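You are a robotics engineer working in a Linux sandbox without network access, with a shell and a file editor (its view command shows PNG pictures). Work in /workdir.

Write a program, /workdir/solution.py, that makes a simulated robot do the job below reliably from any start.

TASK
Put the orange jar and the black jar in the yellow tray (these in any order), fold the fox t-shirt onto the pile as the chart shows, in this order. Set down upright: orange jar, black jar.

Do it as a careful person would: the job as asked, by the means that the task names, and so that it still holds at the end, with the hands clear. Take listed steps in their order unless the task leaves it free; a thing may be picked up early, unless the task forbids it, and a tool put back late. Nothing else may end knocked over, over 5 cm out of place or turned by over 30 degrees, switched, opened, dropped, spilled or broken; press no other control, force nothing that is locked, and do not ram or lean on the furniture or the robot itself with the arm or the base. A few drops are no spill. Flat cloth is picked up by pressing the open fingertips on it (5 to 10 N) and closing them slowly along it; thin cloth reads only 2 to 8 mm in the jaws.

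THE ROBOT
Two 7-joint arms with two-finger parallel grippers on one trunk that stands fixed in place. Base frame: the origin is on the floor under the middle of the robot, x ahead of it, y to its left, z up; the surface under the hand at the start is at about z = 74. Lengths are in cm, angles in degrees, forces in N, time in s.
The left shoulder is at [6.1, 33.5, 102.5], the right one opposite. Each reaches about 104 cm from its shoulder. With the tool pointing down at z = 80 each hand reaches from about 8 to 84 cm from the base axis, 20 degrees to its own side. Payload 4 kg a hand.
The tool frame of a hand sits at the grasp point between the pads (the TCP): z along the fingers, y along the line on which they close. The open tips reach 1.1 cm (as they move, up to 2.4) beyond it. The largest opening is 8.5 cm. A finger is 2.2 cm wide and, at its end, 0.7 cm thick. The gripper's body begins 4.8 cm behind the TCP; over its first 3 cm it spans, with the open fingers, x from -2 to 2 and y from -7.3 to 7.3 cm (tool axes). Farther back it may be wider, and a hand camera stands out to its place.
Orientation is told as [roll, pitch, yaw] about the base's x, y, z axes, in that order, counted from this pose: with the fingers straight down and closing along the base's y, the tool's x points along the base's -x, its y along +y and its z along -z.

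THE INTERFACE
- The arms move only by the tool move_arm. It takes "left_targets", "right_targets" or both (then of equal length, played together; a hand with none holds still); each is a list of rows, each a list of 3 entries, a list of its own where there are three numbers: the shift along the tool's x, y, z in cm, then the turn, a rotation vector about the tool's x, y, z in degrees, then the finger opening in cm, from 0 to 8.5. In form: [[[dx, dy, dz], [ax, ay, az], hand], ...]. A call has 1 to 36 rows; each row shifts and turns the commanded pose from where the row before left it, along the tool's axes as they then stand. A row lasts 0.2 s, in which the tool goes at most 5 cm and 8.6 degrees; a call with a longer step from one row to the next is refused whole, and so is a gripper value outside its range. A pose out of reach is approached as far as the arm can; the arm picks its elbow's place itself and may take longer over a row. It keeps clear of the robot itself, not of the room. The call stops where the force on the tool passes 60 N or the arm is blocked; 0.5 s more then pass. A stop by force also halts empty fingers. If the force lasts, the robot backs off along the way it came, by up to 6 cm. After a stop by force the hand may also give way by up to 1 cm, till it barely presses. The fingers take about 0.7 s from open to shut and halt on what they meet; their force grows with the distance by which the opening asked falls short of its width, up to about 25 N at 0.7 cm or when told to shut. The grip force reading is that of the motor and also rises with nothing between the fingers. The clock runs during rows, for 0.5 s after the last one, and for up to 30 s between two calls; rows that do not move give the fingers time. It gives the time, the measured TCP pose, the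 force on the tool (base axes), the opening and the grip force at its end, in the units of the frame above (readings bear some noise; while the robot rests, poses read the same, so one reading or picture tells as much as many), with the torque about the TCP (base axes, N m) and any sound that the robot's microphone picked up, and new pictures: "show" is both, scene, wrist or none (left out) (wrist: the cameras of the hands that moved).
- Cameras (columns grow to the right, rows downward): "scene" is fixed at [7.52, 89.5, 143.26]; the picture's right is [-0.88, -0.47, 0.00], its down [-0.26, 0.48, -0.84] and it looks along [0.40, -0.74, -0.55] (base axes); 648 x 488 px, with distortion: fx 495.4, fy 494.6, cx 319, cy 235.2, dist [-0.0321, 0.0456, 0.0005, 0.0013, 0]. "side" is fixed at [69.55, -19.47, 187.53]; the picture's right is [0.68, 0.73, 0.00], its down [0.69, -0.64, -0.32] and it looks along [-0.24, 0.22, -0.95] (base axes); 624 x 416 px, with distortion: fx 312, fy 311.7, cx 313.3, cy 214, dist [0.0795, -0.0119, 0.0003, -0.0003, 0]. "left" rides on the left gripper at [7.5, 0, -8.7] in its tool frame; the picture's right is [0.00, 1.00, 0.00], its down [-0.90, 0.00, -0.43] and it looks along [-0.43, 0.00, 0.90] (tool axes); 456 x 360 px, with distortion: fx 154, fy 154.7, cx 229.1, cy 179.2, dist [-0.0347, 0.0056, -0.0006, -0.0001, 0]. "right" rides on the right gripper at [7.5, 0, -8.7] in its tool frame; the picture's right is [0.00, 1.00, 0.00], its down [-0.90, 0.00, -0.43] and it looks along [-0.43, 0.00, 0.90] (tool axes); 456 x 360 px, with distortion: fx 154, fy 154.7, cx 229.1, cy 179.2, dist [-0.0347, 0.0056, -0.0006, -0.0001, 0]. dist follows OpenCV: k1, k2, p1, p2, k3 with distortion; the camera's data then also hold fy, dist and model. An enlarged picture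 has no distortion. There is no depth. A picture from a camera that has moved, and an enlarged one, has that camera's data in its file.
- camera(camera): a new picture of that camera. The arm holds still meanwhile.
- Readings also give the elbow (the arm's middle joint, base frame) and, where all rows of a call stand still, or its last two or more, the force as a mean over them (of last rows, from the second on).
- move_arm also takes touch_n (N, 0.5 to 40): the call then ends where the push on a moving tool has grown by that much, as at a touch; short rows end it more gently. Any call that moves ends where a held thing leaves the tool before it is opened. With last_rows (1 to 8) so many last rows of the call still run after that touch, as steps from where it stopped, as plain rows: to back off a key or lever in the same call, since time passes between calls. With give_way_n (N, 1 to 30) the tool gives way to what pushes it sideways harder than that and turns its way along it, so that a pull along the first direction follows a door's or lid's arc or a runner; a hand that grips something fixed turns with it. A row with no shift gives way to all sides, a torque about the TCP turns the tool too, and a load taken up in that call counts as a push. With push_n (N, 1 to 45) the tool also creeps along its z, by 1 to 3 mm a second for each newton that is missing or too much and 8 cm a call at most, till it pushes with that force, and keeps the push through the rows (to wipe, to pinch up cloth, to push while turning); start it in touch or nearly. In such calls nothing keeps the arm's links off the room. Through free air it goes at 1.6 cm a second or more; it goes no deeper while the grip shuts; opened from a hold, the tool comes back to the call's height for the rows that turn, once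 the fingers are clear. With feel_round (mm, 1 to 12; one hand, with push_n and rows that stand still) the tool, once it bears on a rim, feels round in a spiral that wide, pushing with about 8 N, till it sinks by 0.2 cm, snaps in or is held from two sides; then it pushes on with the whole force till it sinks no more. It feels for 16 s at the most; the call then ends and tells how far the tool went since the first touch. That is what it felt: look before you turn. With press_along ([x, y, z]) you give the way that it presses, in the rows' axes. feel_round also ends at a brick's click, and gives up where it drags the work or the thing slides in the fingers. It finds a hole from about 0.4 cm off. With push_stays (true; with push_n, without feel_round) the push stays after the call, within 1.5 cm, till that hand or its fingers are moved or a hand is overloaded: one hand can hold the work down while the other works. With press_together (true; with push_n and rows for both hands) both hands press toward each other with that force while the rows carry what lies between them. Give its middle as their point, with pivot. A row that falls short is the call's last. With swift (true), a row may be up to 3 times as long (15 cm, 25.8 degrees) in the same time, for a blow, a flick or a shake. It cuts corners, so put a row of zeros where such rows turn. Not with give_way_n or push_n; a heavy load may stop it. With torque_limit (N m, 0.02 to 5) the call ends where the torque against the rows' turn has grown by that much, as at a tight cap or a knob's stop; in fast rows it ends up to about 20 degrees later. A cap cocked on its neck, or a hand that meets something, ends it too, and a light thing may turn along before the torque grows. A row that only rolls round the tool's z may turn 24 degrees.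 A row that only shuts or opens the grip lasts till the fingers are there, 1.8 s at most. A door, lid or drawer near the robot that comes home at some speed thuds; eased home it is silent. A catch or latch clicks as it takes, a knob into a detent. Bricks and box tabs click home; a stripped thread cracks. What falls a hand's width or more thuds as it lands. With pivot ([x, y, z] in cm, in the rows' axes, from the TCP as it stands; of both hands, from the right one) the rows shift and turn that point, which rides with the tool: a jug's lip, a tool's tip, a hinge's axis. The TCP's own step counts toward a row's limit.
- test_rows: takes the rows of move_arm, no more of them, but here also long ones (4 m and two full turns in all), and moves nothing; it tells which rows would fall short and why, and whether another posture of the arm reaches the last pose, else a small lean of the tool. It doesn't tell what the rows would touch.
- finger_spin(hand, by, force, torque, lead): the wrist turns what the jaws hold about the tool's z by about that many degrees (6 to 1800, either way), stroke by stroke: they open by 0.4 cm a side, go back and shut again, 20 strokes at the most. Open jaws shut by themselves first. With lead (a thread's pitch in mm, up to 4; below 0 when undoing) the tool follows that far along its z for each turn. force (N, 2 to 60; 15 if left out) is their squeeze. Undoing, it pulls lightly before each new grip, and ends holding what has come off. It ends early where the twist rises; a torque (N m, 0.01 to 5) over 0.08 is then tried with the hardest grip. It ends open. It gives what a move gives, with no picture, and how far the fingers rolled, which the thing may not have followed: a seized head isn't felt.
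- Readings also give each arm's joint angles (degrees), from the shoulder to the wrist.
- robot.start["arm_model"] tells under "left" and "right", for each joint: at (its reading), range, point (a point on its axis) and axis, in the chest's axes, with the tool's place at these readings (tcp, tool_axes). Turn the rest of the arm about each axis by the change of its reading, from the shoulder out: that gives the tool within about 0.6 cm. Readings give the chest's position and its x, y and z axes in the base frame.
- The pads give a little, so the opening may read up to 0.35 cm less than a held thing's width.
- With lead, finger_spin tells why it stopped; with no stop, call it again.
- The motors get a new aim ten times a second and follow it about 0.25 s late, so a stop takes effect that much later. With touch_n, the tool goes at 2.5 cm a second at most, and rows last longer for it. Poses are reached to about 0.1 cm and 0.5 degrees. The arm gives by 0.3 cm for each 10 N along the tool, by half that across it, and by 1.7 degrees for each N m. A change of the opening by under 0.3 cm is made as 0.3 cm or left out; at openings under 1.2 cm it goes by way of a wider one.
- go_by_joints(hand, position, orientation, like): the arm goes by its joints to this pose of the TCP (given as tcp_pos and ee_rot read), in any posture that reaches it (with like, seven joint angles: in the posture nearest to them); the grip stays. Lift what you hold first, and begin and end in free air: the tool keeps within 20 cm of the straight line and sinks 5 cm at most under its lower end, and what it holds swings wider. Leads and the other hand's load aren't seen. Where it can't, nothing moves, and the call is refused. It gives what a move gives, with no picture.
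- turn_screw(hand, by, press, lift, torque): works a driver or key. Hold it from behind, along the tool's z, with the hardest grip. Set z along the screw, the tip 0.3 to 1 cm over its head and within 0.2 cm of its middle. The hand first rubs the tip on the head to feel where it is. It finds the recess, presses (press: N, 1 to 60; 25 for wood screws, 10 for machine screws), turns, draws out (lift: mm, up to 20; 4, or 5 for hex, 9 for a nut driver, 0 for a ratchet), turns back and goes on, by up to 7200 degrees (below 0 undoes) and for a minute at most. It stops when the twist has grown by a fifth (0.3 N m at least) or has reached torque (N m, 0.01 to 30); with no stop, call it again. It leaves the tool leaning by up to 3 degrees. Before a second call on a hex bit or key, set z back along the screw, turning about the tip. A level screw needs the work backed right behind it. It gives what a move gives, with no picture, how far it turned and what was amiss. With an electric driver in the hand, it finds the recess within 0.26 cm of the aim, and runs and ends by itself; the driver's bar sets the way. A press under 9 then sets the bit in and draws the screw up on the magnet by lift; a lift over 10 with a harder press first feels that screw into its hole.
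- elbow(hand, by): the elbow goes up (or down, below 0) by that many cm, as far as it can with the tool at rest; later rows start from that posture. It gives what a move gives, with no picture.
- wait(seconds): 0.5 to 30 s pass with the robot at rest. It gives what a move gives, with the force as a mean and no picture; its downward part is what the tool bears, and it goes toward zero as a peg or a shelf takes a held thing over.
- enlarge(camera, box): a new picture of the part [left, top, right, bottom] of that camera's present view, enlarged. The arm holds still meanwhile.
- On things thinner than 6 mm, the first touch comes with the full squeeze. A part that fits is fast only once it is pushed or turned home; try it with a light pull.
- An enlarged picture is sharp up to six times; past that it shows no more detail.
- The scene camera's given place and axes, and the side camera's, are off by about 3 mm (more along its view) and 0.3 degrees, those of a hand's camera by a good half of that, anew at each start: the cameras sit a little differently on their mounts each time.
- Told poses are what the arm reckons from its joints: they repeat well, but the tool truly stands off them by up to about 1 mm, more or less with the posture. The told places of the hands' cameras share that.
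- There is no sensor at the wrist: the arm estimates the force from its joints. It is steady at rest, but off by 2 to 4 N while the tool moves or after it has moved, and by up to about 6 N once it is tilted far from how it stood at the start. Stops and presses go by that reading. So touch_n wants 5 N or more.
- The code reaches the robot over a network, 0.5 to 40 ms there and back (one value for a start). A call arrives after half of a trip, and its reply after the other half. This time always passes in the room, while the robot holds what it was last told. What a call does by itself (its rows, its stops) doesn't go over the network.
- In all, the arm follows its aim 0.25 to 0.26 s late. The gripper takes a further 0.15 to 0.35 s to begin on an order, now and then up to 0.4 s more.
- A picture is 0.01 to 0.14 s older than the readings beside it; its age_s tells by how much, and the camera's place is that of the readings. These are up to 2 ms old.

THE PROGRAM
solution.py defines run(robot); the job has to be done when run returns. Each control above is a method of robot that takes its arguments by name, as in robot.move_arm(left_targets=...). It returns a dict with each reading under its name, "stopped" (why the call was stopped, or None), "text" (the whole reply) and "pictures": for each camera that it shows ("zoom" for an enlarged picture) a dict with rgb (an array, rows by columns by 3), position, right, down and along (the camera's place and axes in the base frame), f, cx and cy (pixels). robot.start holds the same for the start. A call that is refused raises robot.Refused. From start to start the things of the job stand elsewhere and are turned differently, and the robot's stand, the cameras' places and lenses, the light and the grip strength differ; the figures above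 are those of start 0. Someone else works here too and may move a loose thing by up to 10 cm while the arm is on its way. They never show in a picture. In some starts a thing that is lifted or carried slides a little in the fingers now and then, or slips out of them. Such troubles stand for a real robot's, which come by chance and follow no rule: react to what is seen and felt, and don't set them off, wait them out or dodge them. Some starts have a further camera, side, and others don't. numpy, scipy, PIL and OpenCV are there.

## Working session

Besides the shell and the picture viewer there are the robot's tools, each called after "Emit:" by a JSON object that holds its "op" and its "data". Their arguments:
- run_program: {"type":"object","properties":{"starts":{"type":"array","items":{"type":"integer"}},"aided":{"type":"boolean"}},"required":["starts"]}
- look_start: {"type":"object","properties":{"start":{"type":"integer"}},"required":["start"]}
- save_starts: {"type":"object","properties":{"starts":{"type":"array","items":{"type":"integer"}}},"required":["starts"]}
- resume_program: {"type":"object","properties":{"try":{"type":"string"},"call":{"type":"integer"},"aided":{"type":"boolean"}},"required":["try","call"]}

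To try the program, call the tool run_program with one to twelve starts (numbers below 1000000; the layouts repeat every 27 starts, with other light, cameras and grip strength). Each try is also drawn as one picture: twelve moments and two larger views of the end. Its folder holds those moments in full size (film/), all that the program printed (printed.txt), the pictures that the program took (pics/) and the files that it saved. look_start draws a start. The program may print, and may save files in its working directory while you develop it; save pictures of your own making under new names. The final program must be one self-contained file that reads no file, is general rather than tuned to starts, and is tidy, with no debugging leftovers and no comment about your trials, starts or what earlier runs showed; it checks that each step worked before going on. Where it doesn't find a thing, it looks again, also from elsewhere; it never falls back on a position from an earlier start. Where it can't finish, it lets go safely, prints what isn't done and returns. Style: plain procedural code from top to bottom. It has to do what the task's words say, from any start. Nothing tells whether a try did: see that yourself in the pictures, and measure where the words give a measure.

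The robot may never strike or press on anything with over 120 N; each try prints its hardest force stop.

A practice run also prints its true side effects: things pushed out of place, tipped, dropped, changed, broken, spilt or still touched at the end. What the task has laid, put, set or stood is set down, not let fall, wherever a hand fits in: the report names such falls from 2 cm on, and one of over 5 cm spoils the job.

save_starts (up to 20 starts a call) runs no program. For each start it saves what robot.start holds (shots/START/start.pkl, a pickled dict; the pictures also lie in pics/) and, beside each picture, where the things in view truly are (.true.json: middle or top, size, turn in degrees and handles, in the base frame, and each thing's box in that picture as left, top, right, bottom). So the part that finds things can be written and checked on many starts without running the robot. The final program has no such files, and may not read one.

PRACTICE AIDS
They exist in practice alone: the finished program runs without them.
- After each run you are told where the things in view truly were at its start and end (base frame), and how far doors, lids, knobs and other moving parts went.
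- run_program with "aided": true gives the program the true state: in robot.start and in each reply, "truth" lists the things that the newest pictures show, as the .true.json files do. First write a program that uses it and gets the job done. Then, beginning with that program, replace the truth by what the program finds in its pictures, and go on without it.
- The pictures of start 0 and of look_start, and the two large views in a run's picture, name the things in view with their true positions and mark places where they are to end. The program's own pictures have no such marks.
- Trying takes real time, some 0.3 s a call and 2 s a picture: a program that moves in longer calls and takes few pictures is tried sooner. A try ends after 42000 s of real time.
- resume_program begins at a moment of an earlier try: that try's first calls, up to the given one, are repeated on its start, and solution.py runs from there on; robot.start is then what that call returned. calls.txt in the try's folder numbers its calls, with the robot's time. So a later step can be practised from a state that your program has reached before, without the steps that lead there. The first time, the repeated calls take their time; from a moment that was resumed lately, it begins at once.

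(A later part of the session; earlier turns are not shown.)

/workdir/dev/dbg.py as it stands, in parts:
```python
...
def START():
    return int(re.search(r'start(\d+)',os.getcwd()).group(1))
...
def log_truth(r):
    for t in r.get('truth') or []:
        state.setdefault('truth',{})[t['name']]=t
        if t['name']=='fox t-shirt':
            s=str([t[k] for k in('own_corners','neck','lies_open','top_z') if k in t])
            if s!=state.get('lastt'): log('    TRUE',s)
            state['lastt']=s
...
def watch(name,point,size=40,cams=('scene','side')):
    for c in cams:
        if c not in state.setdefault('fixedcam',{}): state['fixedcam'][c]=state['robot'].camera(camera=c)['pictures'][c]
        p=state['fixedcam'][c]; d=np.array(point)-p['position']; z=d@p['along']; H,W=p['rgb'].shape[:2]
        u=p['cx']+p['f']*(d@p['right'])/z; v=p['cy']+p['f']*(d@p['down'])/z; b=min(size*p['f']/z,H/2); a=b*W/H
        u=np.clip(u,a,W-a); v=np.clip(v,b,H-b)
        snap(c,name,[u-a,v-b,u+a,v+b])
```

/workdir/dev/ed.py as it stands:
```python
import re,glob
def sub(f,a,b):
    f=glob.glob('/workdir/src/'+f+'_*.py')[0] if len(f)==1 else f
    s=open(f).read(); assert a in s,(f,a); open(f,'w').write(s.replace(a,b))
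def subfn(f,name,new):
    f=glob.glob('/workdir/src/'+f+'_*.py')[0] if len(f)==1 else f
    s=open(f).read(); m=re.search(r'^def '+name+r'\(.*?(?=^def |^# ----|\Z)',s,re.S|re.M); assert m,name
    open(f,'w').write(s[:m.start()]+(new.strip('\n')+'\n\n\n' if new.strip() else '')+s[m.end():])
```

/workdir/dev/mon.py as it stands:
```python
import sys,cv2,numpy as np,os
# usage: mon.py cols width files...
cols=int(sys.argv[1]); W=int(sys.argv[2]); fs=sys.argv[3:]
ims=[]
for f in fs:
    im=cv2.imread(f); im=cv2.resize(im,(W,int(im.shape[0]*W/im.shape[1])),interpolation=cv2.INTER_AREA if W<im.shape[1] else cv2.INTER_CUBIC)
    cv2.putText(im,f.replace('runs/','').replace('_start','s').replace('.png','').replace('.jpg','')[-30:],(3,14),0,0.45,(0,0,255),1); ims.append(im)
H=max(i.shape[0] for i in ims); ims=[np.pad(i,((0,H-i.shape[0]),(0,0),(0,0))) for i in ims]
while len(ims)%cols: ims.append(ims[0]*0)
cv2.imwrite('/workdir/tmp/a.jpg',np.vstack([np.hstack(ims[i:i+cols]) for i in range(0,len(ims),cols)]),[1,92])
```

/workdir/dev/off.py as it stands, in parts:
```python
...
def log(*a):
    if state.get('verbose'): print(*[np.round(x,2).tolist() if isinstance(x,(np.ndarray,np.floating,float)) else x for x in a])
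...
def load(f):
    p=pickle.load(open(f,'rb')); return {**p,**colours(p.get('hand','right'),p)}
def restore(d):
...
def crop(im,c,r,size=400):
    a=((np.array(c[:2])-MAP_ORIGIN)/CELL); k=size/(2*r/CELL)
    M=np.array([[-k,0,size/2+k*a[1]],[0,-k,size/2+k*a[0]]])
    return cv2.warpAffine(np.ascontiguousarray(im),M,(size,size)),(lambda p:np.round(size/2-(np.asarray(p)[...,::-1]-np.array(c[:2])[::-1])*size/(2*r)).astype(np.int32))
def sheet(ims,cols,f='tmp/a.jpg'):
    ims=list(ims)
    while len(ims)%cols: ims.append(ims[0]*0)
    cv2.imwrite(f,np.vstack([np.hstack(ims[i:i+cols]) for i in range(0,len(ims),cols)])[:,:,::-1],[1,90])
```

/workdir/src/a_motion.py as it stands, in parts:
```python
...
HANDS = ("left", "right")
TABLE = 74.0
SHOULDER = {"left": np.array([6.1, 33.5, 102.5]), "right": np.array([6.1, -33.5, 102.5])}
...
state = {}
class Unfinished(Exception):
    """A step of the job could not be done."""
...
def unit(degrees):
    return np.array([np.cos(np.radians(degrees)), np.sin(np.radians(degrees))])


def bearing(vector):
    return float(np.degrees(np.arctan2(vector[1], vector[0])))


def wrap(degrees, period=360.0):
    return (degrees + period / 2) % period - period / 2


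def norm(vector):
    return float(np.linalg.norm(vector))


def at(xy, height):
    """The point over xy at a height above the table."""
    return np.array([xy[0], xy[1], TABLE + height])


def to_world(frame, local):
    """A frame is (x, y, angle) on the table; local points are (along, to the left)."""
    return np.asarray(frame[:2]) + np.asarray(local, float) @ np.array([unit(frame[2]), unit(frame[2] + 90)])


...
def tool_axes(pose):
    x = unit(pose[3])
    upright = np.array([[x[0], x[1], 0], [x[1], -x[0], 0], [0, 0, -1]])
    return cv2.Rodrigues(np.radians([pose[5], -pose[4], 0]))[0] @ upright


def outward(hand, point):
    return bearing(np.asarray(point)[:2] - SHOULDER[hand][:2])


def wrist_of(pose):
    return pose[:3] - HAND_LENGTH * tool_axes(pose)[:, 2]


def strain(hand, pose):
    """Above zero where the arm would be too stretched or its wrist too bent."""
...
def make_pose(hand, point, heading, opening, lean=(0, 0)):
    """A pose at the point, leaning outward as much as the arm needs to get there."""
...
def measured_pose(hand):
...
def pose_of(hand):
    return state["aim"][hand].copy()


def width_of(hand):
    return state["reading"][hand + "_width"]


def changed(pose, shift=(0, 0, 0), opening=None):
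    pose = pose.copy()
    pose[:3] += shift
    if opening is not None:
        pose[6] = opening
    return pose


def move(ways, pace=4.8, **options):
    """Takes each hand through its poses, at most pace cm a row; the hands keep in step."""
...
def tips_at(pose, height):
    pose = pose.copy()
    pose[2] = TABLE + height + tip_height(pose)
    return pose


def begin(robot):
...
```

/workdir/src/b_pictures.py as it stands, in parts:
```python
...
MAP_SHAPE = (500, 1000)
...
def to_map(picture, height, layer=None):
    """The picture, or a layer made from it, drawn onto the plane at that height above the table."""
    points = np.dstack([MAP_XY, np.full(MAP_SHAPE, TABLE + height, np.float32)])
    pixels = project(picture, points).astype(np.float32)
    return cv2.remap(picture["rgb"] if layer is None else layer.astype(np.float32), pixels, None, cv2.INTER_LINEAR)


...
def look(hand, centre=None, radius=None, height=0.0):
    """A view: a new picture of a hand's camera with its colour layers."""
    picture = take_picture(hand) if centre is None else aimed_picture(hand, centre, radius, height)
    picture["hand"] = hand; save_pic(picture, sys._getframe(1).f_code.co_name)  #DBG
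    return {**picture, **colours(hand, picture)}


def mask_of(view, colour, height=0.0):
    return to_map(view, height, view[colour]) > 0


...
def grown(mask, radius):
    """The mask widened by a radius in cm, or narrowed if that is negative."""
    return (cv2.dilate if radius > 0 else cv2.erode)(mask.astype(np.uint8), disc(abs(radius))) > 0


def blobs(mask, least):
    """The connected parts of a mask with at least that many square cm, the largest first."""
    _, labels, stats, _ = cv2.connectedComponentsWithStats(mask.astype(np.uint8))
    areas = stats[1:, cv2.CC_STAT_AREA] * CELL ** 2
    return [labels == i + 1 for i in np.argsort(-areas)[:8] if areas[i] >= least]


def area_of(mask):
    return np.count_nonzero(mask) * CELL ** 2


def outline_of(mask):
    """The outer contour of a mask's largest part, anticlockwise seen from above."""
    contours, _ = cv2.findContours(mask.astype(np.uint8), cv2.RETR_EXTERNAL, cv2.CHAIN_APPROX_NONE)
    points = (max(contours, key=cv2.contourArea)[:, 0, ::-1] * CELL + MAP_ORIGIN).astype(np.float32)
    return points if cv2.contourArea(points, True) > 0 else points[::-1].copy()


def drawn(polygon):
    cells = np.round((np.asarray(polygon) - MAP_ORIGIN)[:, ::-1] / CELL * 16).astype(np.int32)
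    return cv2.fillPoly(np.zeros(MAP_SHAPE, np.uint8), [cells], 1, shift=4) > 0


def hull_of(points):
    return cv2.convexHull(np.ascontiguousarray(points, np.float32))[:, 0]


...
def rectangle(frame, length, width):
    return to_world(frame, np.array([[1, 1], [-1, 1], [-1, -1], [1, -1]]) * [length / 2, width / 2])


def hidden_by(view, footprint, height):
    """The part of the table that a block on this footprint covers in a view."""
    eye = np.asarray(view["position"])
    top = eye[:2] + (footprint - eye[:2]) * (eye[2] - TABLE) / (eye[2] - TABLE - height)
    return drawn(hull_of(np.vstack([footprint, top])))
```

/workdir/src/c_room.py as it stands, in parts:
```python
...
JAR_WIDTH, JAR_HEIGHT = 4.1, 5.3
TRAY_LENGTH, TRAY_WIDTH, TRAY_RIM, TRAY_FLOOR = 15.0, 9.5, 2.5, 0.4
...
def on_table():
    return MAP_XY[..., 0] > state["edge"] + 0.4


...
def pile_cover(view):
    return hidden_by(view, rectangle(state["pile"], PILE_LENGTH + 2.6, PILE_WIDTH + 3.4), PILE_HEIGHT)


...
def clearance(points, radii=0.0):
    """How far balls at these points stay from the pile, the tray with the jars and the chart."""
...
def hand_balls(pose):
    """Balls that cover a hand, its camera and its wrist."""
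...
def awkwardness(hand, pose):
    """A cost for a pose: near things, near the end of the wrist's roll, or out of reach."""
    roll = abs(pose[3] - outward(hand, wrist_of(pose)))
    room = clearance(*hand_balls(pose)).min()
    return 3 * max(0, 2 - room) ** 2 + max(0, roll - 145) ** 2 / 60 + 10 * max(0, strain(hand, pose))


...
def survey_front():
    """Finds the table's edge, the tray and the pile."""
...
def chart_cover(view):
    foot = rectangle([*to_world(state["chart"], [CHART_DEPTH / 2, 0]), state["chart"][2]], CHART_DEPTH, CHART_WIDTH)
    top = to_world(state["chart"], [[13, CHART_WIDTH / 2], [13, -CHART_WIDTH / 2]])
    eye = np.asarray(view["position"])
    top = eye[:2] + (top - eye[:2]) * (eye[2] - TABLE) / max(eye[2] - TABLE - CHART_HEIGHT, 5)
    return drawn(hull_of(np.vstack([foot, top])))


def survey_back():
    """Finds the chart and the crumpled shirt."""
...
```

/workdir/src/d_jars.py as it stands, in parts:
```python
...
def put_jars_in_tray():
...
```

```bash
cd /workdir; grep -h SURVEY runs/008*/log.txt | cut -c1-170; grep -v "pic\|TRUE" runs/008_start51/log.txt | sed 's/err\[[^]]*\]//; s/ j\[[^]]*\]//' | cut -c1-150 | sed -n 22,62p; ls runs/008_start51/*.jpg | head -30 | xargs -n1 basename | tr '\n' ' '; python dev/mon.py 4 400 runs/008_start51/p{08,09,10,11,12,13,14,15}*.jpg
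```

```text
[17s t=5.8] SURVEY edge 27.4 tray [56.06, 50.4, 93.37] pile [44.43, -17.45, 16.66] chart [85.8, 20.81, 4.8] shirt [69.33, -21.64]
[16s t=5.6] SURVEY edge 23.0 tray [57.13, 5.76, 68.96] pile [40.17, -69.46, -3.37] chart [71.51, -31.65, -2.37] shirt [69.42, -66.13]
[19s t=6.3] SURVEY edge 27.6 tray [57.33, 54.54, 109.65] pile [46.31, -18.29, -9.21] chart [81.8, 17.96, 5.59] shirt [72.8, -28.03]
[16s t=5.3] SURVEY edge 22.8 tray [53.73, 15.8, 102.09] pile [43.39, -71.22, 9.06] chart [78.42, -30.52, -3.98] shirt [65.02, -65.37]
[16s t=6.0] SURVEY edge 27.6 tray [56.9, 34.42, 96.34] pile [47.04, -33.11, 11.65] chart [83.32, -1.27, 10.67] shirt [74.77, -34.03]
[19s t=6.5] SURVEY edge 27.4 tray [59.81, 38.22, 94.09] pile [45.93, -31.4, -22.84] chart [80.38, -7.15, -11.06] shirt [78.16, -35.29]
[18s t=6.2] SURVEY edge 27.4 tray [60.02, 42.14, 63.43] pile [48.2, -37.42, 12.91] chart [83.7, 4.13, -10.03] shirt [75.92, -43.63]
[18s t=6.4] SURVEY edge 27.4 tray [60.49, 34.5, 64.8] pile [47.24, -38.73, -14.34] chart [82.45, -6.08, 10.07] shirt [76.61, -36.41]
[18s t=5.8] SURVEY edge 27.4 tray [56.91, 32.19, 72.0] pile [42.97, -49.47, 1.13] chart [81.37, -6.82, 17.59] shirt [78.9, -43.83]
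[17s t=5.2] SURVEY edge 22.4 tray [56.31, 19.71, 65.77] pile [41.13, -60.21, -12.28] chart [74.74, -20.6, -7.24] shirt [69.71, -55.11]
[17s t=6.3] SURVEY edge 17.6 tray [51.58, 19.14, 80.79] pile [36.72, -40.67, 26.89] chart [69.16, -7.05, -8.84] shirt [62.8, -46.57]
[17s t=5.2] SURVEY edge 22.4 tray [55.53, 18.33, 124.08] pile [37.99, -62.61, -0.37] chart [75.21, -22.07, 10.3] shirt [68.83, -54.77]
[77s t=31.6]    jar black jar [51.0, 15.5] 1.0199999809265137
[77s t=31.6]    jar orange jar [29.1, 33.4] 0.6399999856948853
[77s t=31.6] JARS {'black jar': [51.0, 15.5], 'orange jar': [29.1, 33.4]} [51.46, 19.09, 80.79]
[81s t=33.8]   mv l [27.6,33.4,85.0,-0.2,0.0,0.0,7.5]  F[1.5,-1.9,1.6] w7.48 n 4 
[82s t=33.8]    jar orange jar [29.3, 33.3] 0.6200000047683716
[85s t=35.0]   mv l [29.3,33.3,82.5,-0.2,0.0,0.0,7.5]  F[0.0,-1.1,0.4] w7.48 n 1 
[92s t=39.1]   mv l [29.3,33.3,77.5,-0.2,0.0,0.0,7.5]  F[-0.2,1.0,0.8] w7.48 n 5 
[98s t=41.3]   mv l [29.3,33.3,77.5,-0.2,0.0,0.0,0.0]  F[-0.1,1.0,0.9] w4.0 n 1 
[104s t=43.2]   mv l [29.3,33.3,83.0,-0.2,0.0,0.0,0.0]  F[1.6,-0.3,-0.3] w4.0 n 3 
[109s t=44.7]   mv l [52.6,26.3,83.0,-99.2,0.0,0.0,0.0]  F[-0.7,0.3,-0.3] w0.52 n 12 stopped in row 6 (left hand): the held thing left the tool; the c
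[112s t=46.2]   mv l [39.6,30.2,83.0,-44.2,-0.1,-0.1,7.5]  F[-0.1,-0.2,-1.0] w7.48 n 1 
[114s t=47.1]   mv l [39.6,30.2,87.0,-44.2,-0.1,-0.1,7.5]  F[0.2,0.1,0.6] w7.48 n 2 
[119s t=49.9]   mv l [24.0,19.1,108.0,0.0,15.0,0.0,8.5]  F[0.9,-0.9,0.9] w8.53 n 4 
[120s t=49.9]    jar black jar [51.0, 15.6] 1.059999942779541
[120s t=49.9]    jar orange jar [33.7, 27.9] 0.46000000834465027
[120s t=49.9] JARS {'black jar': [51.0, 15.6], 'orange jar': [33.7, 27.8]} [51.47, 19.08, 80.91]
[126s t=53.1]   mv l [32.3,28.1,85.0,-11.6,0.0,0.0,7.5]  F[-0.1,-1.4,0.0] w7.52 n 4 
[127s t=53.1]    jar orange jar [34.9, 26.6] 0.3700000047683716
[130s t=54.9]   mv l [33.5,27.0,85.0,-13.4,0.0,0.0,7.5]  F[-0.9,0.6,1.2] w7.52 n 1 
[131s t=54.9]    jar orange jar [35.4, 26.4] 0.2800000011920929
[138s t=59.5]   mv l [24.0,19.1,108.0,0.0,15.0,0.0,8.5]  F[0.3,-0.7,-1.3] w8.53 n 3 
[140s t=59.5]    jar black jar [50.9, 15.6] 1.0499999523162842
[140s t=59.5]    jar orange jar [33.7, 27.9] 0.4699999988079071
[140s t=59.5] JARS {'black jar': [50.9, 15.6], 'orange jar': [33.7, 27.9]} [51.43, 19.11, 80.91]
[146s t=63.0]   mv l [32.2,28.2,85.0,-11.6,0.0,0.0,7.5]  F[1.0,0.2,0.5] w7.52 n 4 
[147s t=63.0]    jar orange jar [34.4, 26.7] 0.36000001430511475
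[150s t=64.0]   mv l [33.3,27.0,85.0,-13.4,0.0,0.0,7.5]  F[0.0,0.7,0.3] w7.52 n 1 
[151s t=64.0]    jar orange jar [35.3, 27.6] 0.33000001311302185
[152s t=65.0]   mv l [35.3,27.6,82.5,-13.4,0.0,0.0,7.5]  F[0.2,-1.2,2.1] w7.52 n 1 
[157s t=67.5]   mv l [35.3,27.6,77.5,-13.4,0.0,0.0,7.5]  F[-1.1,-0.2,0.6] w7.52 n 5 
[161s t=69.3]   mv l [35.3,27.6,77.5,-13.4,0.0,0.0,0.0]  F[-1.2,-0.2,0.6] w5.52 n 1 
[163s t=70.4]   mv l [35.3,27.6,77.5,-13.4,0.0,0.0,7.5]  F[-1.1,-0.1,0.5] w7.48 n 1 
[166s t=71.7]   mv l [35.3,27.6,87.0,-13.4,0.0,0.0,7.5]  F[0.9,-1.6,0.3] w7.48 n 4 
[174s t=75.5]   mv l [24.0,19.1,108.0,-0.0,15.0,0.0,8.5]  F[-0.1,0.8,0.1] w8.48 n 3 
[175s t=75.5]    jar black jar [50.9, 15.6] 1.059999942779541
[175s t=75.5]    jar orange jar [33.6, 28.6] 0.44999998807907104
[175s t=75.5] JARS {'black jar': [50.9, 15.6], 'orange jar': [33.6, 28.6]} [51.34, 19.08, 81.03]
[182s t=79.2]   mv l [32.1,28.9,85.0,-10.1,0.0,0.0,7.5]  F[-1.0,-0.9,-0.1] w7.48 n 4 
[183s t=79.2]    jar orange jar [34.9, 27.4] 0.36000001430511475
[185s t=80.3]   mv l [33.3,27.7,85.0,-12.0,0.0,0.0,7.5]  F[-1.5,-1.8,-0.2] w7.48 n 1 
[185s t=80.3]    jar orange jar [35.3, 28.5] 0.3400000035762787
p01_survey_front.jpg p02_survey_front.jpg p03_survey_back.jpg p04_survey_back.jpg p05_look_for_jars.jpg p06_pick_jar.jpg p07_place_jar.jpg p08_look_for_jars.jpg p09_pick_jar.jpg p10_look_for_jars.jpg p11_pick_jar.jpg p12_pick_jar.jpg p13_look_for_jars.jpg p14_pick_jar.jpg p15_pick_jar.jpg p16_look_for_jars.jpg p17_pick_jar.jpg p18_pick_jar.jpg p19_pick_jar.jpg p20_look_for_jars.jpg p21_pick_jar.jpg p22_pick_jar.jpg p23_pick_jar.jpg p24_look_for_jars.jpg p25_pick_jar.jpg p26_pick_jar.jpg p27_look_for_jars.jpg p28_pick_jar.jpg p29_pick_jar.jpg p30_look_for_jars.jpg 
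```

View /workdir/tmp/a.jpg

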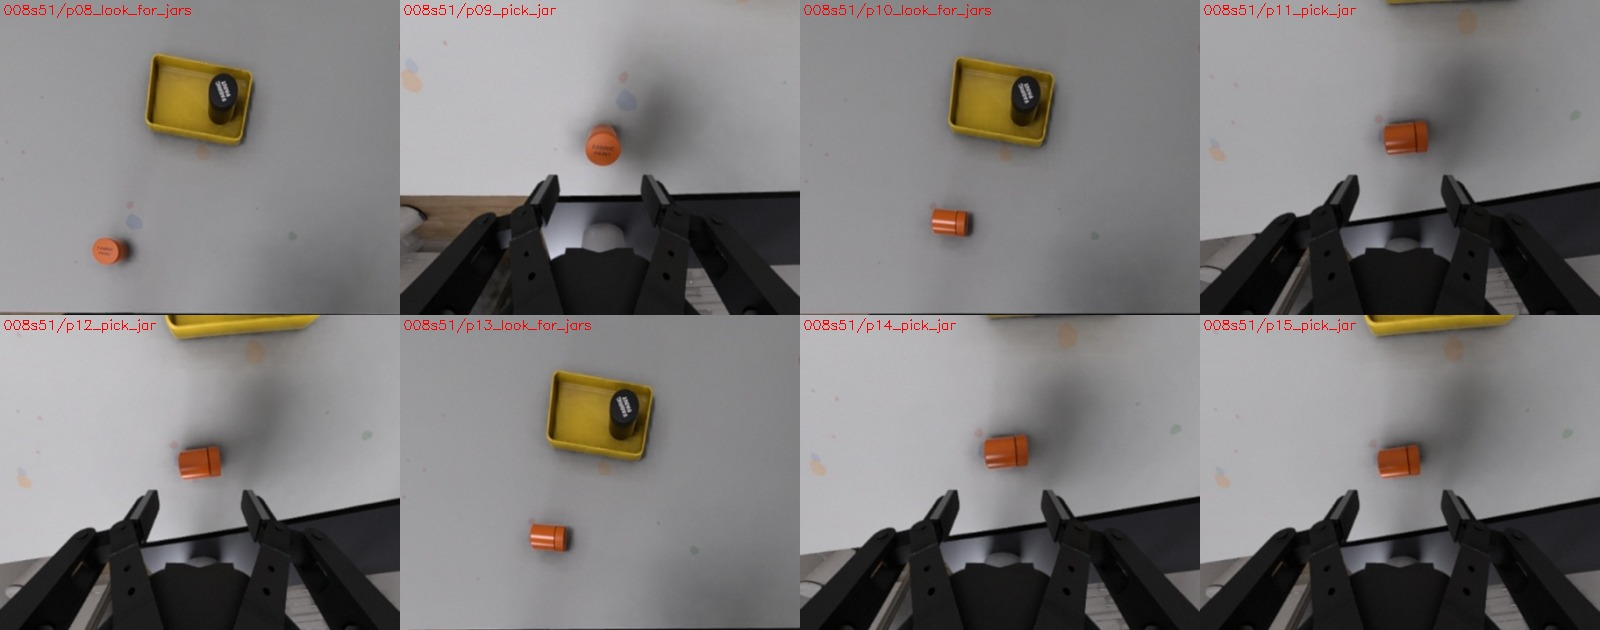

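```bash
cd /workdir
cat > dev/t3.py <<'E'
exec(open('/workdir/dev/off.py').read())
ims=[]
for d in sorted(glob.glob('runs/008*'))[:4]:
    restore(d)
    vs=[load(f) for f in sorted(glob.glob(d+'/p*_run.pkl'))[-3:]]
    ms=[]
    for v in vs:
        ims.append(crop(to_map(v,0),state['shirt'],22)[0]); ms.append(mask_of(v,'teal',0.2)|mask_of(v,'warm',.2))
    ims.append(crop((np.dstack(ms)*255).astype(np.uint8),state['shirt'],22)[0])
sheet(ims,4)
E
python dev/t3.py
```

```text
(no output)
```

View /workdir/tmp/a.jpg

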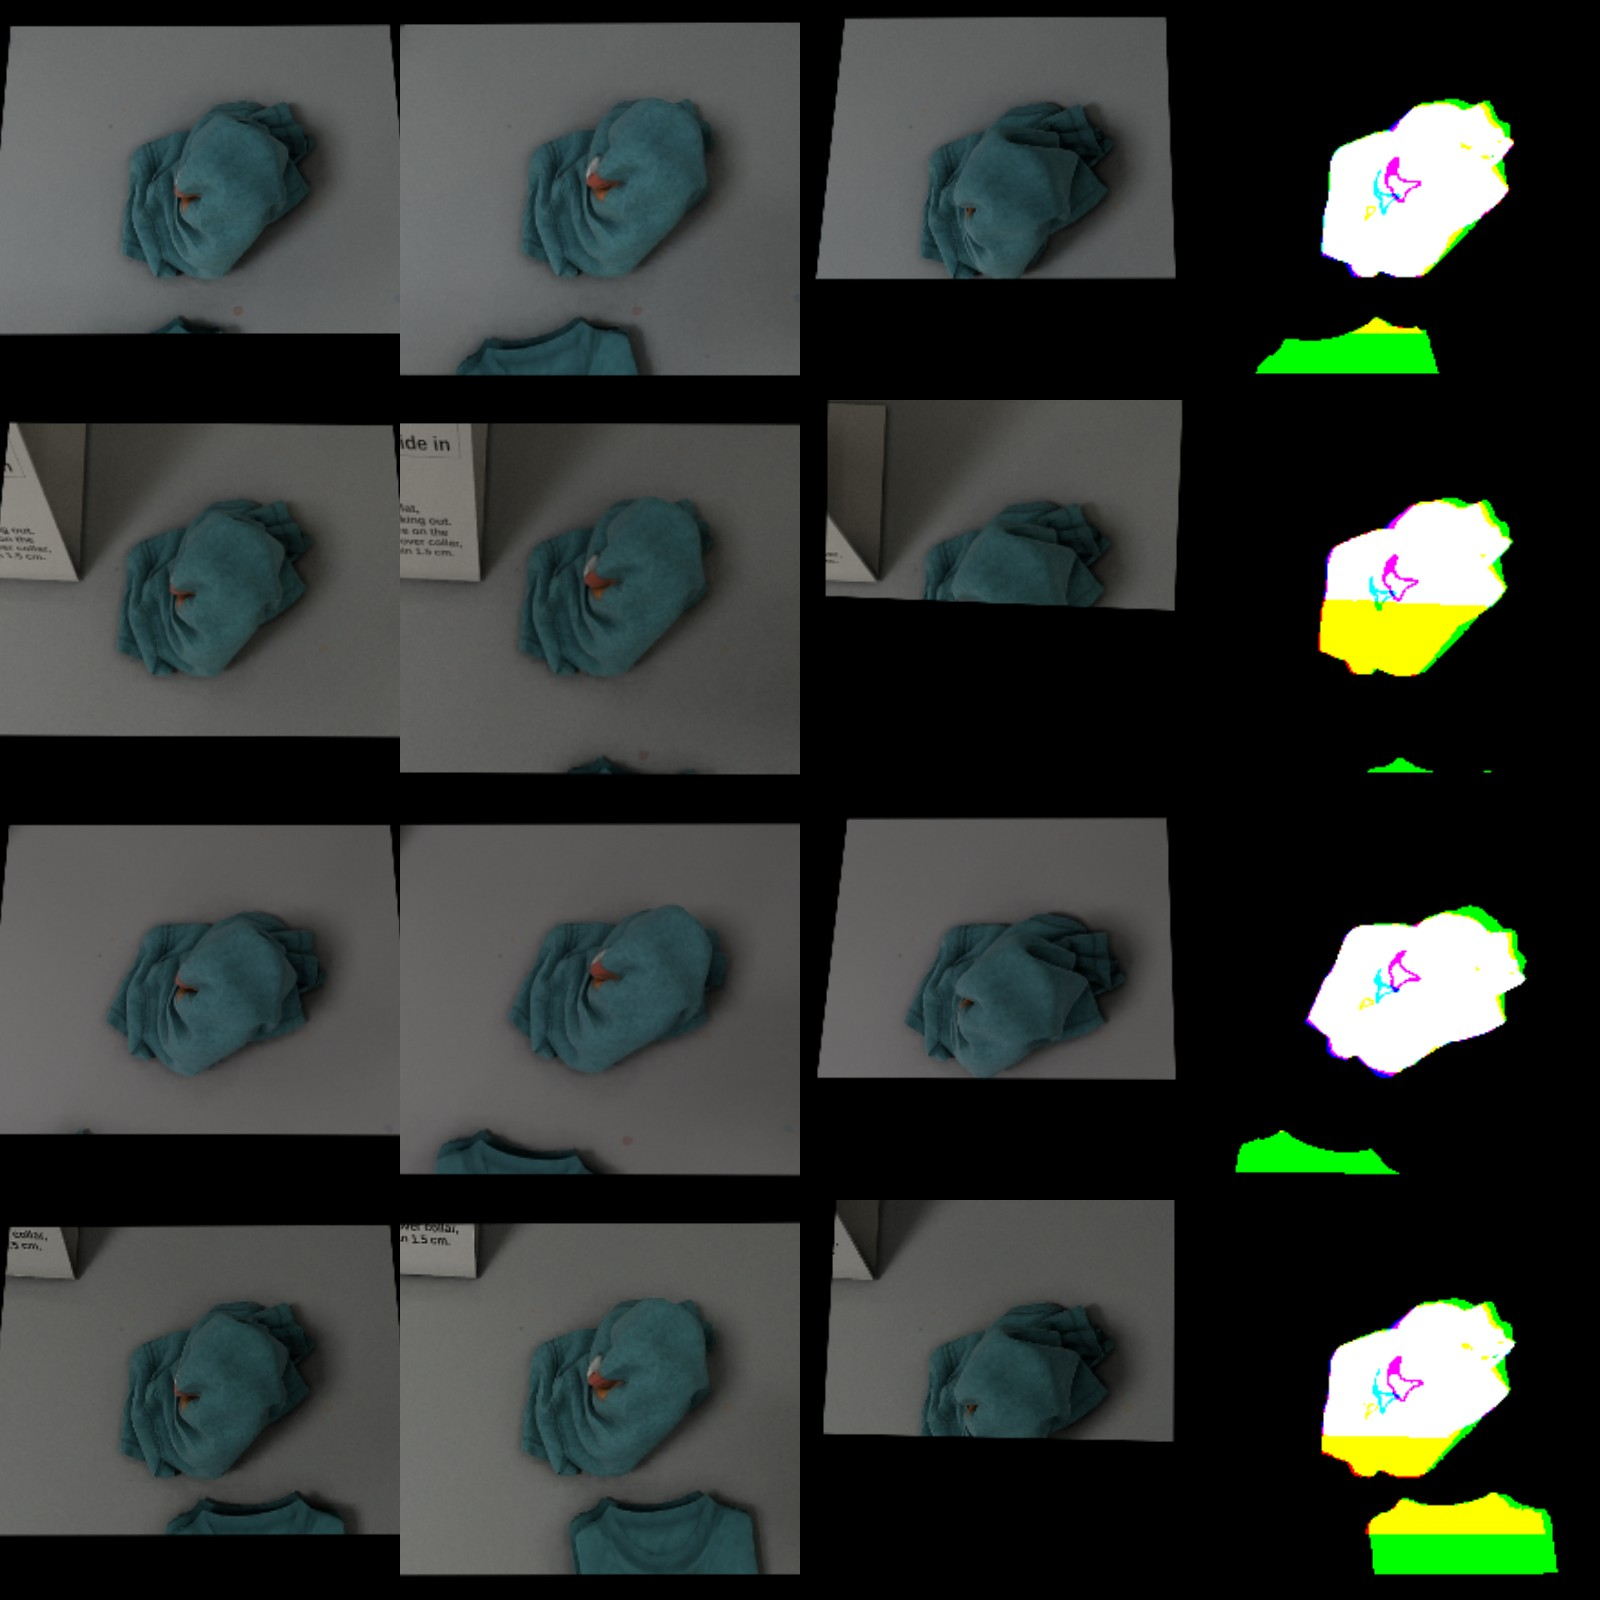

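```bash
cd /workdir; cat > src/e_cloth.py <<'E'
# ---------------------------------------------------------------- handling cloth

def level_pose(hand, point, heading, opening):
    """A pose with both fingertips on the table at the point, leaning only as much as the reach needs."""
    way = unit(heading) * np.sign(unit(heading) @ unit(outward(hand, point)) + 1e-6)
    for lean in range(0, 43, 3):
        pose = tips_at(np.array([*point, 0, heading, *(lean * way), opening]), 0)
        if strain(hand, pose) <= 0:
            break
    return pose


def best_grip(hand, point, closing, opening, leeway=30.0, turn=0.0, camera_side=None):
    """The cost and the pose of the best pinch at a point, closing about along a bearing, with room to turn after."""
    choices = []
    for heading in closing + 90 + np.arange(0, 360, 15):
        pose = level_pose(hand, point, outward(hand, point) + wrap(heading - outward(hand, point)), opening)
        roll = pose[3] - outward(hand, point)
        cost = awkwardness(hand, pose) + (norm(pose[4:6]) / 18) ** 2 + (wrap(heading - 90 - closing, 180) / leeway) ** 2
        cost += max(0, abs(roll + turn) - 145) ** 2 / 400 + abs(roll) / 400
        if camera_side is not None:
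            cost += 1.5 * (1 - unit(heading) @ unit(camera_side))
        choices.append((cost, pose))
    return min(choices, key=lambda choice: choice[0])


def held_pose(hand, point, heading, lean=(0, 0)):
    """A pose for a hand that holds cloth: the wrist keeps its winding and stays short of its stops."""
    pose = make_pose(hand, point, heading, 0, lean)
    centre = outward(hand, wrist_of(pose))
    pose[3] = np.clip(heading, centre - 165, centre + 165)
    return pose


def hover(grips, height=8.0):
    ways = {}
    for hand, grip in grips.items():
        high = max(min(pose_of(hand)[2] - TABLE, 20), height)
        ways[hand] = [changed(held_pose(hand, at(grip, level), grip[3], grip[4:6]), opening=grip[6]) for level in (high, height)]
    return move(ways, pace=9)


def holds_cloth(hands):
    return all(width_of(hand) > 0.09 for hand in hands)


def pinch(grips, level=0.0):
    """Presses the open fingertips on the cloth and closes them along it."""
    press = V.get("press", 0.15)
    if not move({hand: [tips_at(grip, level + 1.5), tips_at(grip, level - press)] for hand, grip in grips.items()},
                pace=[4, 0.9]):
        return False
    move({hand: [tips_at(changed(grip, opening=opening), level - press) for opening in np.linspace(grip[6], 0, V.get("rows", 1) + 1)[1:]]
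          for hand, grip in grips.items()})
    return holds_cloth(grips)


def release(hands, opening=4.0, rise=8.0):
    move({hand: [changed(pose_of(hand), opening=opening), changed(pose_of(hand), (0, 0, rise), opening)] for hand in hands}, pace=3)


def overhead(hand, centre, distance=54.0, heading=0.0):
    """The pose from which a hand's camera looks at a place from as steeply above as the arm allows."""
    for lean in range(0, 60, 2):
        pose = np.array([0, 0, 0, heading, *(lean * unit(outward(hand, centre))), 8.5])
        pose[:3] = at(centre, 0) - tool_axes(pose) @ [7.5 - 0.05 * distance, 0, distance - 8.7]
        if strain(hand, pose) <= 0 and clearance(*hand_balls(pose)).min() > 3:
            break
    return pose


def other_than(hand):
    return HANDS[1 - HANDS.index(hand)]


def aside(hand, centre):
    side = np.sign(SHOULDER[hand][1])
    return make_pose(hand, at([38, side * max(30, side * centre[1] + 36)], 30), 0, 8.5)


def shirt_in(view, height=0.2):
    """The part of the table that the shirt covers in a view."""
    tray = hidden_by(view, rectangle(state["tray"], TRAY_LENGTH, TRAY_WIDTH), JAR_HEIGHT + 1)
    cloth = mask_of(view, "teal", height) | (mask_of(view, "warm", height) & on_table() & ~grown(tray, 1.5))
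    parts = blobs(grown(grown(cloth & ~pile_cover(view) & ~chart_cover(view), 0.2), -0.2), 40)
    if not parts:
        return np.zeros(MAP_SHAPE, bool)
    return grown(grown(drawn(outline_of(parts[0])), -0.4), 0.4)


def look_at_shirt(distance=58.0):
    """A view of the whole shirt, with its mask and outline."""
    centre = state["shirt"]
    for attempt in range(5):
        hand = "left" if centre[1] > 12 else "right"
        move({hand: overhead(hand, centre, distance), other_than(hand): aside(other_than(hand), centre)}, pace=10)
        view = look(hand, centre, 0.6 * distance) if attempt == 0 else look(hand)
        mask = shirt_in(view)
        if area_of(mask) > 100:
            outline = outline_of(mask).astype(float)
            centre = state["shirt"] = (outline.min(0) + outline.max(0)) / 2
            if attempt >= 2 or mask_of(view, "seen")[grown(mask, 0.8)].all():
                return {**view, "mask": mask, "outline": outline}
        else:
            centre = np.array([state["edge"] + 32, np.interp(attempt, [0, 3], [state["pile"][1], state["tray"][1]])])
        distance = min(distance + 6, 64)
    raise Unfinished("the shirt was lost from sight")


def corner_toward(outline, direction, inset):
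    """The point just inside the outline's outermost corner along a bearing, and the bearing into the cloth."""
    tip = np.argmax(outline @ unit(direction))
    sides = [outline[(tip + step) % len(outline)] - outline[tip] for step in (18, -18)]
    inward = bearing(sides[0] / norm(sides[0]) - sides[1] / norm(sides[1])) + 90
    return outline[tip] + inset * unit(inward), inward


def long_axis(outline):
    """The bearing of an outline's longest chord, from its right end to its left."""
    hull = hull_of(outline)
    chords = (hull[:, None] - hull).reshape(-1, 2)
    return 110 + wrap(bearing(max(chords, key=norm)) - 110, 180)


E
cat > src/f_spread.py <<'E'
# ---------------------------------------------------------------- spreading the shirt
# The shirt's frame lies in its middle and points from the collar to the hem.

SHIRT_LENGTH, SHIRT_WIDTH = 43.0, 31.0
HALF_OUTLINE = np.array([[21.5, 15.5], [-7.5, 15.5], [-4.5, 19.5], [-12, 24], [-18.5, 15.5], [-21.5, 6]])
SHIRT_OUTLINE = np.vstack([HALF_OUTLINE, HALF_OUTLINE[::-1] * [1, -1]])


def choose_workplace():
    """The frame for the spread shirt that leaves most room around it within the reach of both hands."""
    rim = np.linspace(SHIRT_OUTLINE, np.roll(SHIRT_OUTLINE, -1, 0), 4, endpoint=False).reshape(-1, 2)

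    def cost(frame):
        points = to_world(frame, rim)
        room = clearance(np.column_stack([points, np.full(len(points), TABLE + 2)]))
        hems = to_world(frame, SHIRT_OUTLINE[[0, -1]])
        reach = max(norm(hem - SHOULDER[hand][:2]) for hem, hand in zip(hems, HANDS))
        return (np.sum(np.maximum(0, 9 - room) ** 3) / 30 + 4 * max(0, state["edge"] + 3 - points[:, 0].min()) ** 2
                + max(0, reach - 72) ** 2 / 12 + (frame[2] / 10) ** 2 + abs(frame[1]) / 20)

    between = (state["tray"][1] + state["pile"][1]) / 2
    guesses = [[state["edge"] + 25, between, angle] for angle in (-20, 0, 20)]
    return min((optimize.minimize(cost, guess, method="BFGS", tol=0.05) for guess in guesses), key=lambda best: best.fun).x


def drag_into_reach(view):
    """Pulls the shirt's left end out of the heap with the right hand, to where the left hand can take it."""
    point, inward = corner_toward(view["outline"], long_axis(view["outline"]) - 12, 1.5)
    way = unit(outward("left", point) + 180)
    target = point + way * max(V.get("drag", 15), norm(point - SHOULDER["left"][:2]) - 83)
    _, grip = best_grip("right", point, inward + 90, 4.0, 60, camera_side=inward + 180)
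    if hover({"right": grip}) and pinch({"right": grip}):
        move({"right": [held_pose("right", at(place, height), grip[3])
                        for place, height in ((point + 3 * way, 7), (target - 3 * way, 7), (target, 2.9))]}, pace=4)
    release(["right"])
    state["shirt"] = state["shirt"] + (target - point) / 2


def hang_and_lay(corners, length, end, direction, span, leeway=60):
    """Lifts the shirt by two corners, pulls it taut and draws it onto the table, to end that far along the workplace."""
    work = state["work"]
    points = np.array([corner[0] for corner in corners])
    turn = wrap(work[2] + 90 - bearing(points[0] - points[1]))
    grips = {hand: best_grip(hand, point, closing, opening, leeway, turn, side)[1]
             for hand, (point, closing, opening, side) in zip(HANDS, corners)}
    if not (hover(grips) and pinch(grips)):
        release(HANDS)
        return False

    def both(stations):
        return {hand: [held_pose(hand, at(middle + side * apart / 2 * unit(work[2] + 90 - (1 - share) * turn), height),
                                 grips[hand][3] + share * turn) for middle, height, apart, share in stations]
                for hand, side in zip(HANDS, (1, -1))}

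    middle, apart = points.mean(0), norm(points[0] - points[1])
    start = to_world(work, [end - direction * (length + 3), 0])
    high = length + 9
    move(both([(middle, 9, apart, 0), (middle + 0.3 * (to_world(work, [0, 0]) - middle), high, apart, 0.6), (start, high, span[0], 1)]))
    move(both([(start, high, span[1], 1)]), pace=0.5, touch_n=6)
    apart = norm(measured_pose("left")[:3] - measured_pose("right")[:3]) - 1.5
    log("APART", apart)  #DBG
    watch("hang", at(start, high - 18), cams=("scene",))  #DBG
    move(both([(to_world(work, [end - direction * back, 0]), height, apart, 1)
               for back, height in ((length + 2, length + 4), (length / 2, length / 2 + 1), (4, 5), (0, 2.9))]), pace=4)
    release(HANDS)
    state["shirt"] = work[:2]
    return True


E
cat > dev/e5.py <<'E'
V={}
def run(robot):
    begin(robot); log_truth(robot.start); k=START()//27
    V.update(drag=[15,24,32][k%3],rows=[1,2][k//3%2],press=[.15,.25][k//6%2],op=[3,4][k%2],cl=[0,90][k//2%2]); log(V)
    try:
        survey_front(); survey_back()
        if state['tray'][1]<30: put_jars_in_tray()
        state['work']=choose_workplace(); log('WORK',state['work']); w=state['work'][2]
        drag_into_reach(look_at_shirt(46))
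        v=look_at_shirt(); ax=long_axis(v['outline'])
        cs=[corner_toward(v['outline'],a,1.5) for a in (ax,ax+160)]
        if not hang_and_lay([(p,i+90,4.0,i+180) for p,i in cs],30,-11,-1,(40,50)): return
        v=look_at_shirt()
        cs=[corner_toward(v['outline'],w+a,2.6) for a in (38,-30)]
        if not hang_and_lay([(p,w+V['cl'],V['op'],None) for p,i in cs],41,20,1,(24,33),30): return
        v=look_at_shirt()
    except Exception as e:
        import traceback; log(traceback.format_exc()); print('EXC',e)
E
cat > dev/t4.py <<'E'
exec(open('/workdir/dev/off.py').read())
ims=[]
for d in sorted(glob.glob('runs/008*')):
    restore(d); t=time.time(); w=choose_workplace(); print(d,w.round(1),round(time.time()-t,2))
    im=np.zeros((*MAP_SHAPE,3),np.uint8); im[on_table()]=90
    im[drawn(to_world(w,SHIRT_OUTLINE))]=(0,200,200); im[drawn(rectangle(state['pile'],23,19))]=(0,120,200); im[drawn(rectangle(state['tray'],15,9.5))]=(220,200,0)
    im[drawn(rectangle([*to_world(state['chart'],[9.6,0]),state['chart'][2]],19.3,42))]=255
    v=load(sorted(glob.glob(d+'/p*_run.pkl'))[-3]); t=time.time(); m=shirt_in(v); im[m]=(0,160,0); o=outline_of(m)
    p,i=corner_toward(o,long_axis(o)-12,1.5); c,g=best_grip("right", p, i + 90, 4.0, 60, camera_side=i + 180); print('   ',round(long_axis(o)),p.round(1),round(i),round(c,1),g.round(0),round(time.time()-t,2))
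    im,px=crop(im,(60,-12),70); cv2.circle(im,tuple(map(int,px(p))),3,(255,0,0),-1); ims.append(im[50:340])
sheet(ims,4)
E
python dev/t4.py
```

```text
runs/008_start122 [51.3 21.4 -0.2] 0.05
    121 [ 64.3 -14.5] -63 0.2 [ 64. -15.  76. 117.   0.  -0.   4.] 0.09
runs/008_start31 [ 46.3 -24.7  -0. ] 0.43
    120 [ 64.7 -58.5] -63 0.4 [ 65. -59.  76. 117.   0.  -0.   4.] 0.08
runs/008_start35 [52.1 23.2 -2.9] 0.06
    113 [ 70.6 -19.5] -81 0.2 [ 71. -19.  76.  99.  -0.   0.   4.] 0.08
runs/008_start36 [ 47.3 -15.9   0. ] 0.06
    120 [ 60.1 -58.1] -64 1.8 [ 60. -58.  76.  71.  -0.  -0.   4.] 0.11
runs/008_start38 [51.7  5.7 -0. ] 0.27
    143 [ 67.4 -29.3] -39 0.3 [ 67. -29.  76. 141.   0.  -0.   4.] 0.1
runs/008_start39 [52.1 10.5 -6.2] 0.04
    136 [ 71.4 -29.5] -46 0.3 [ 71. -29.  76. 134.   0.  -0.   4.] 0.08
runs/008_start44 [51.9  3.8 -0.5] 0.08
    139 [ 68.7 -38.4] -42 0.4 [ 69. -38.  76. 138.   0.  -0.   4.] 0.09
runs/008_start45 [51.8  4.4 -0. ] 0.07
    121 [ 71.9 -28.9] -62 0.3 [ 72. -29.  76. 118.   0.  -0.   4.] 0.09
runs/008_start46 [51.6 -8.5 -0. ] 0.21
    140 [ 71.9 -38.8] -42 0.4 [ 72. -39.  76. 138.   0.  -0.   4.] 0.09
runs/008_start47 [ 47.  -11.3  -2.7] 0.04
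    108 [ 67.  -46.5] -75 0.4 [ 67. -46.  76.  90.  -0.  -0.   4.] 0.08
runs/008_start51 [43.1 19.7 -4.5] 0.05
    136 [ 57.8 -40.1] -59 1.0 [ 58. -40.  76.  91.   0.  -0.   4.] 0.08
runs/008_start53 [ 46.7 -20.8   1.7] 0.06
    127 [ 63.3 -48.2] -55 0.3 [ 63. -48.  76. 125.   0.  -0.   4.] 0.08
```

View /workdir/tmp/a.jpg

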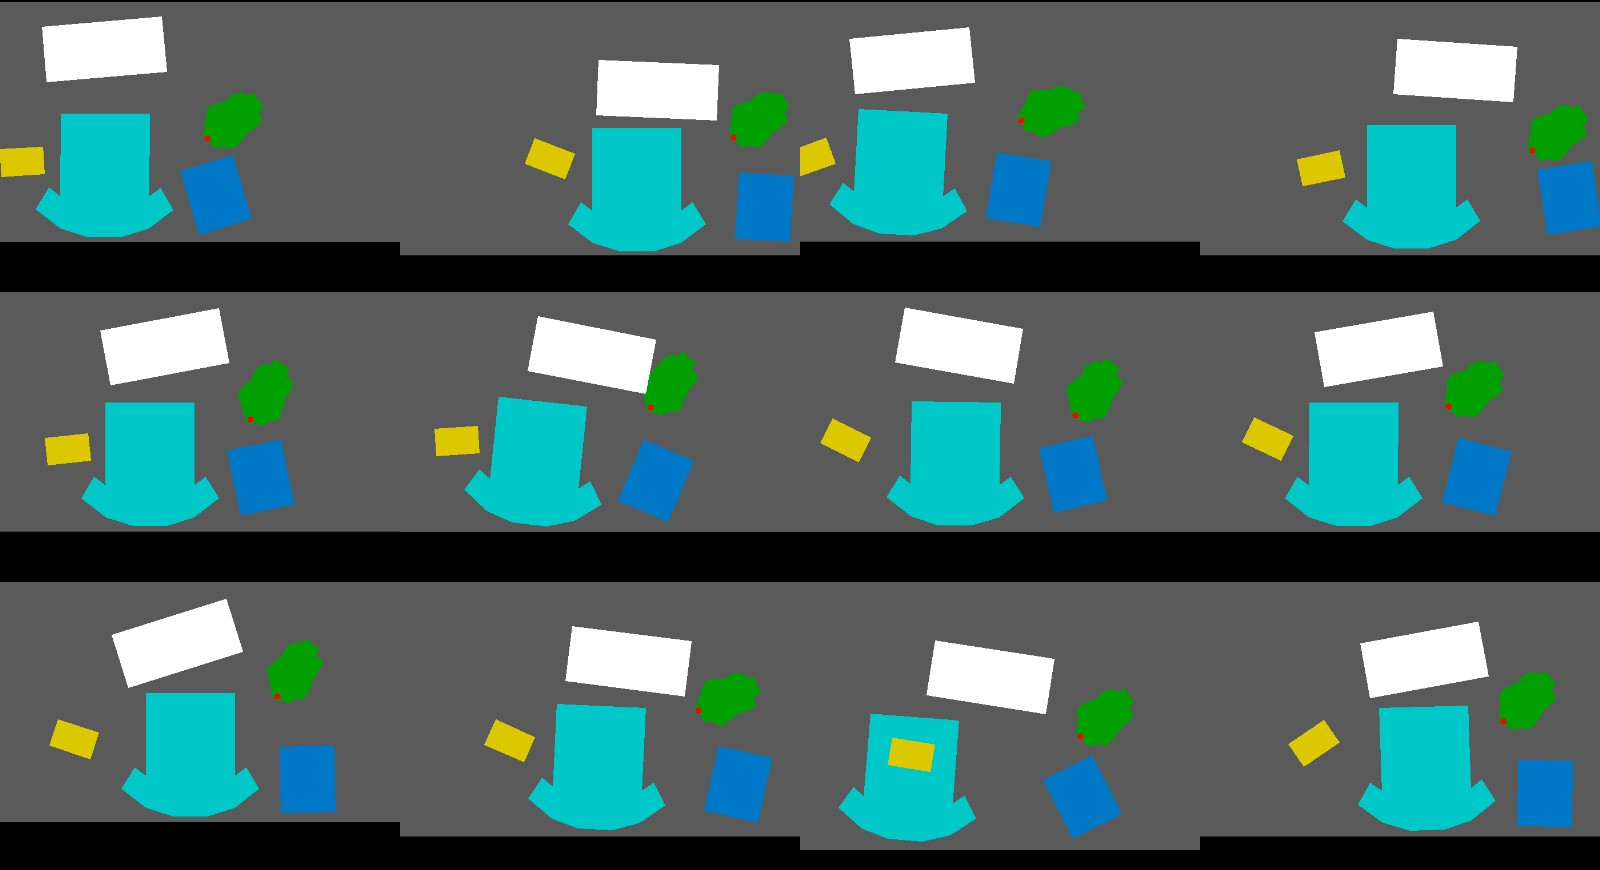

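```bash
cd /workdir; cat > tmp/p.py <<'E'
exec(open('dev/ed.py').read())
sub('f','points = to_world(frame, rim)','points = to_world(frame, np.vstack([rim, rim / 2]))')
sub('dev/e5.py',"if state['tray'][1]<30: put","put")
E
python tmp/p.py; python dev/t4.py | grep -A0 start51; cat src/[a-z]_*.py dev/dbg.py dev/e5.py > solution.py; python -c "print([27*(12+k)+l for k,l in enumerate([0,6,8,4,12,2,24,17,7,9,19,20])])"
```

```text
runs/008_start51 [ 41.7  -5.7 -10.3] 0.17
[324, 357, 386, 409, 444, 461, 510, 530, 547, 576, 613, 641]
```

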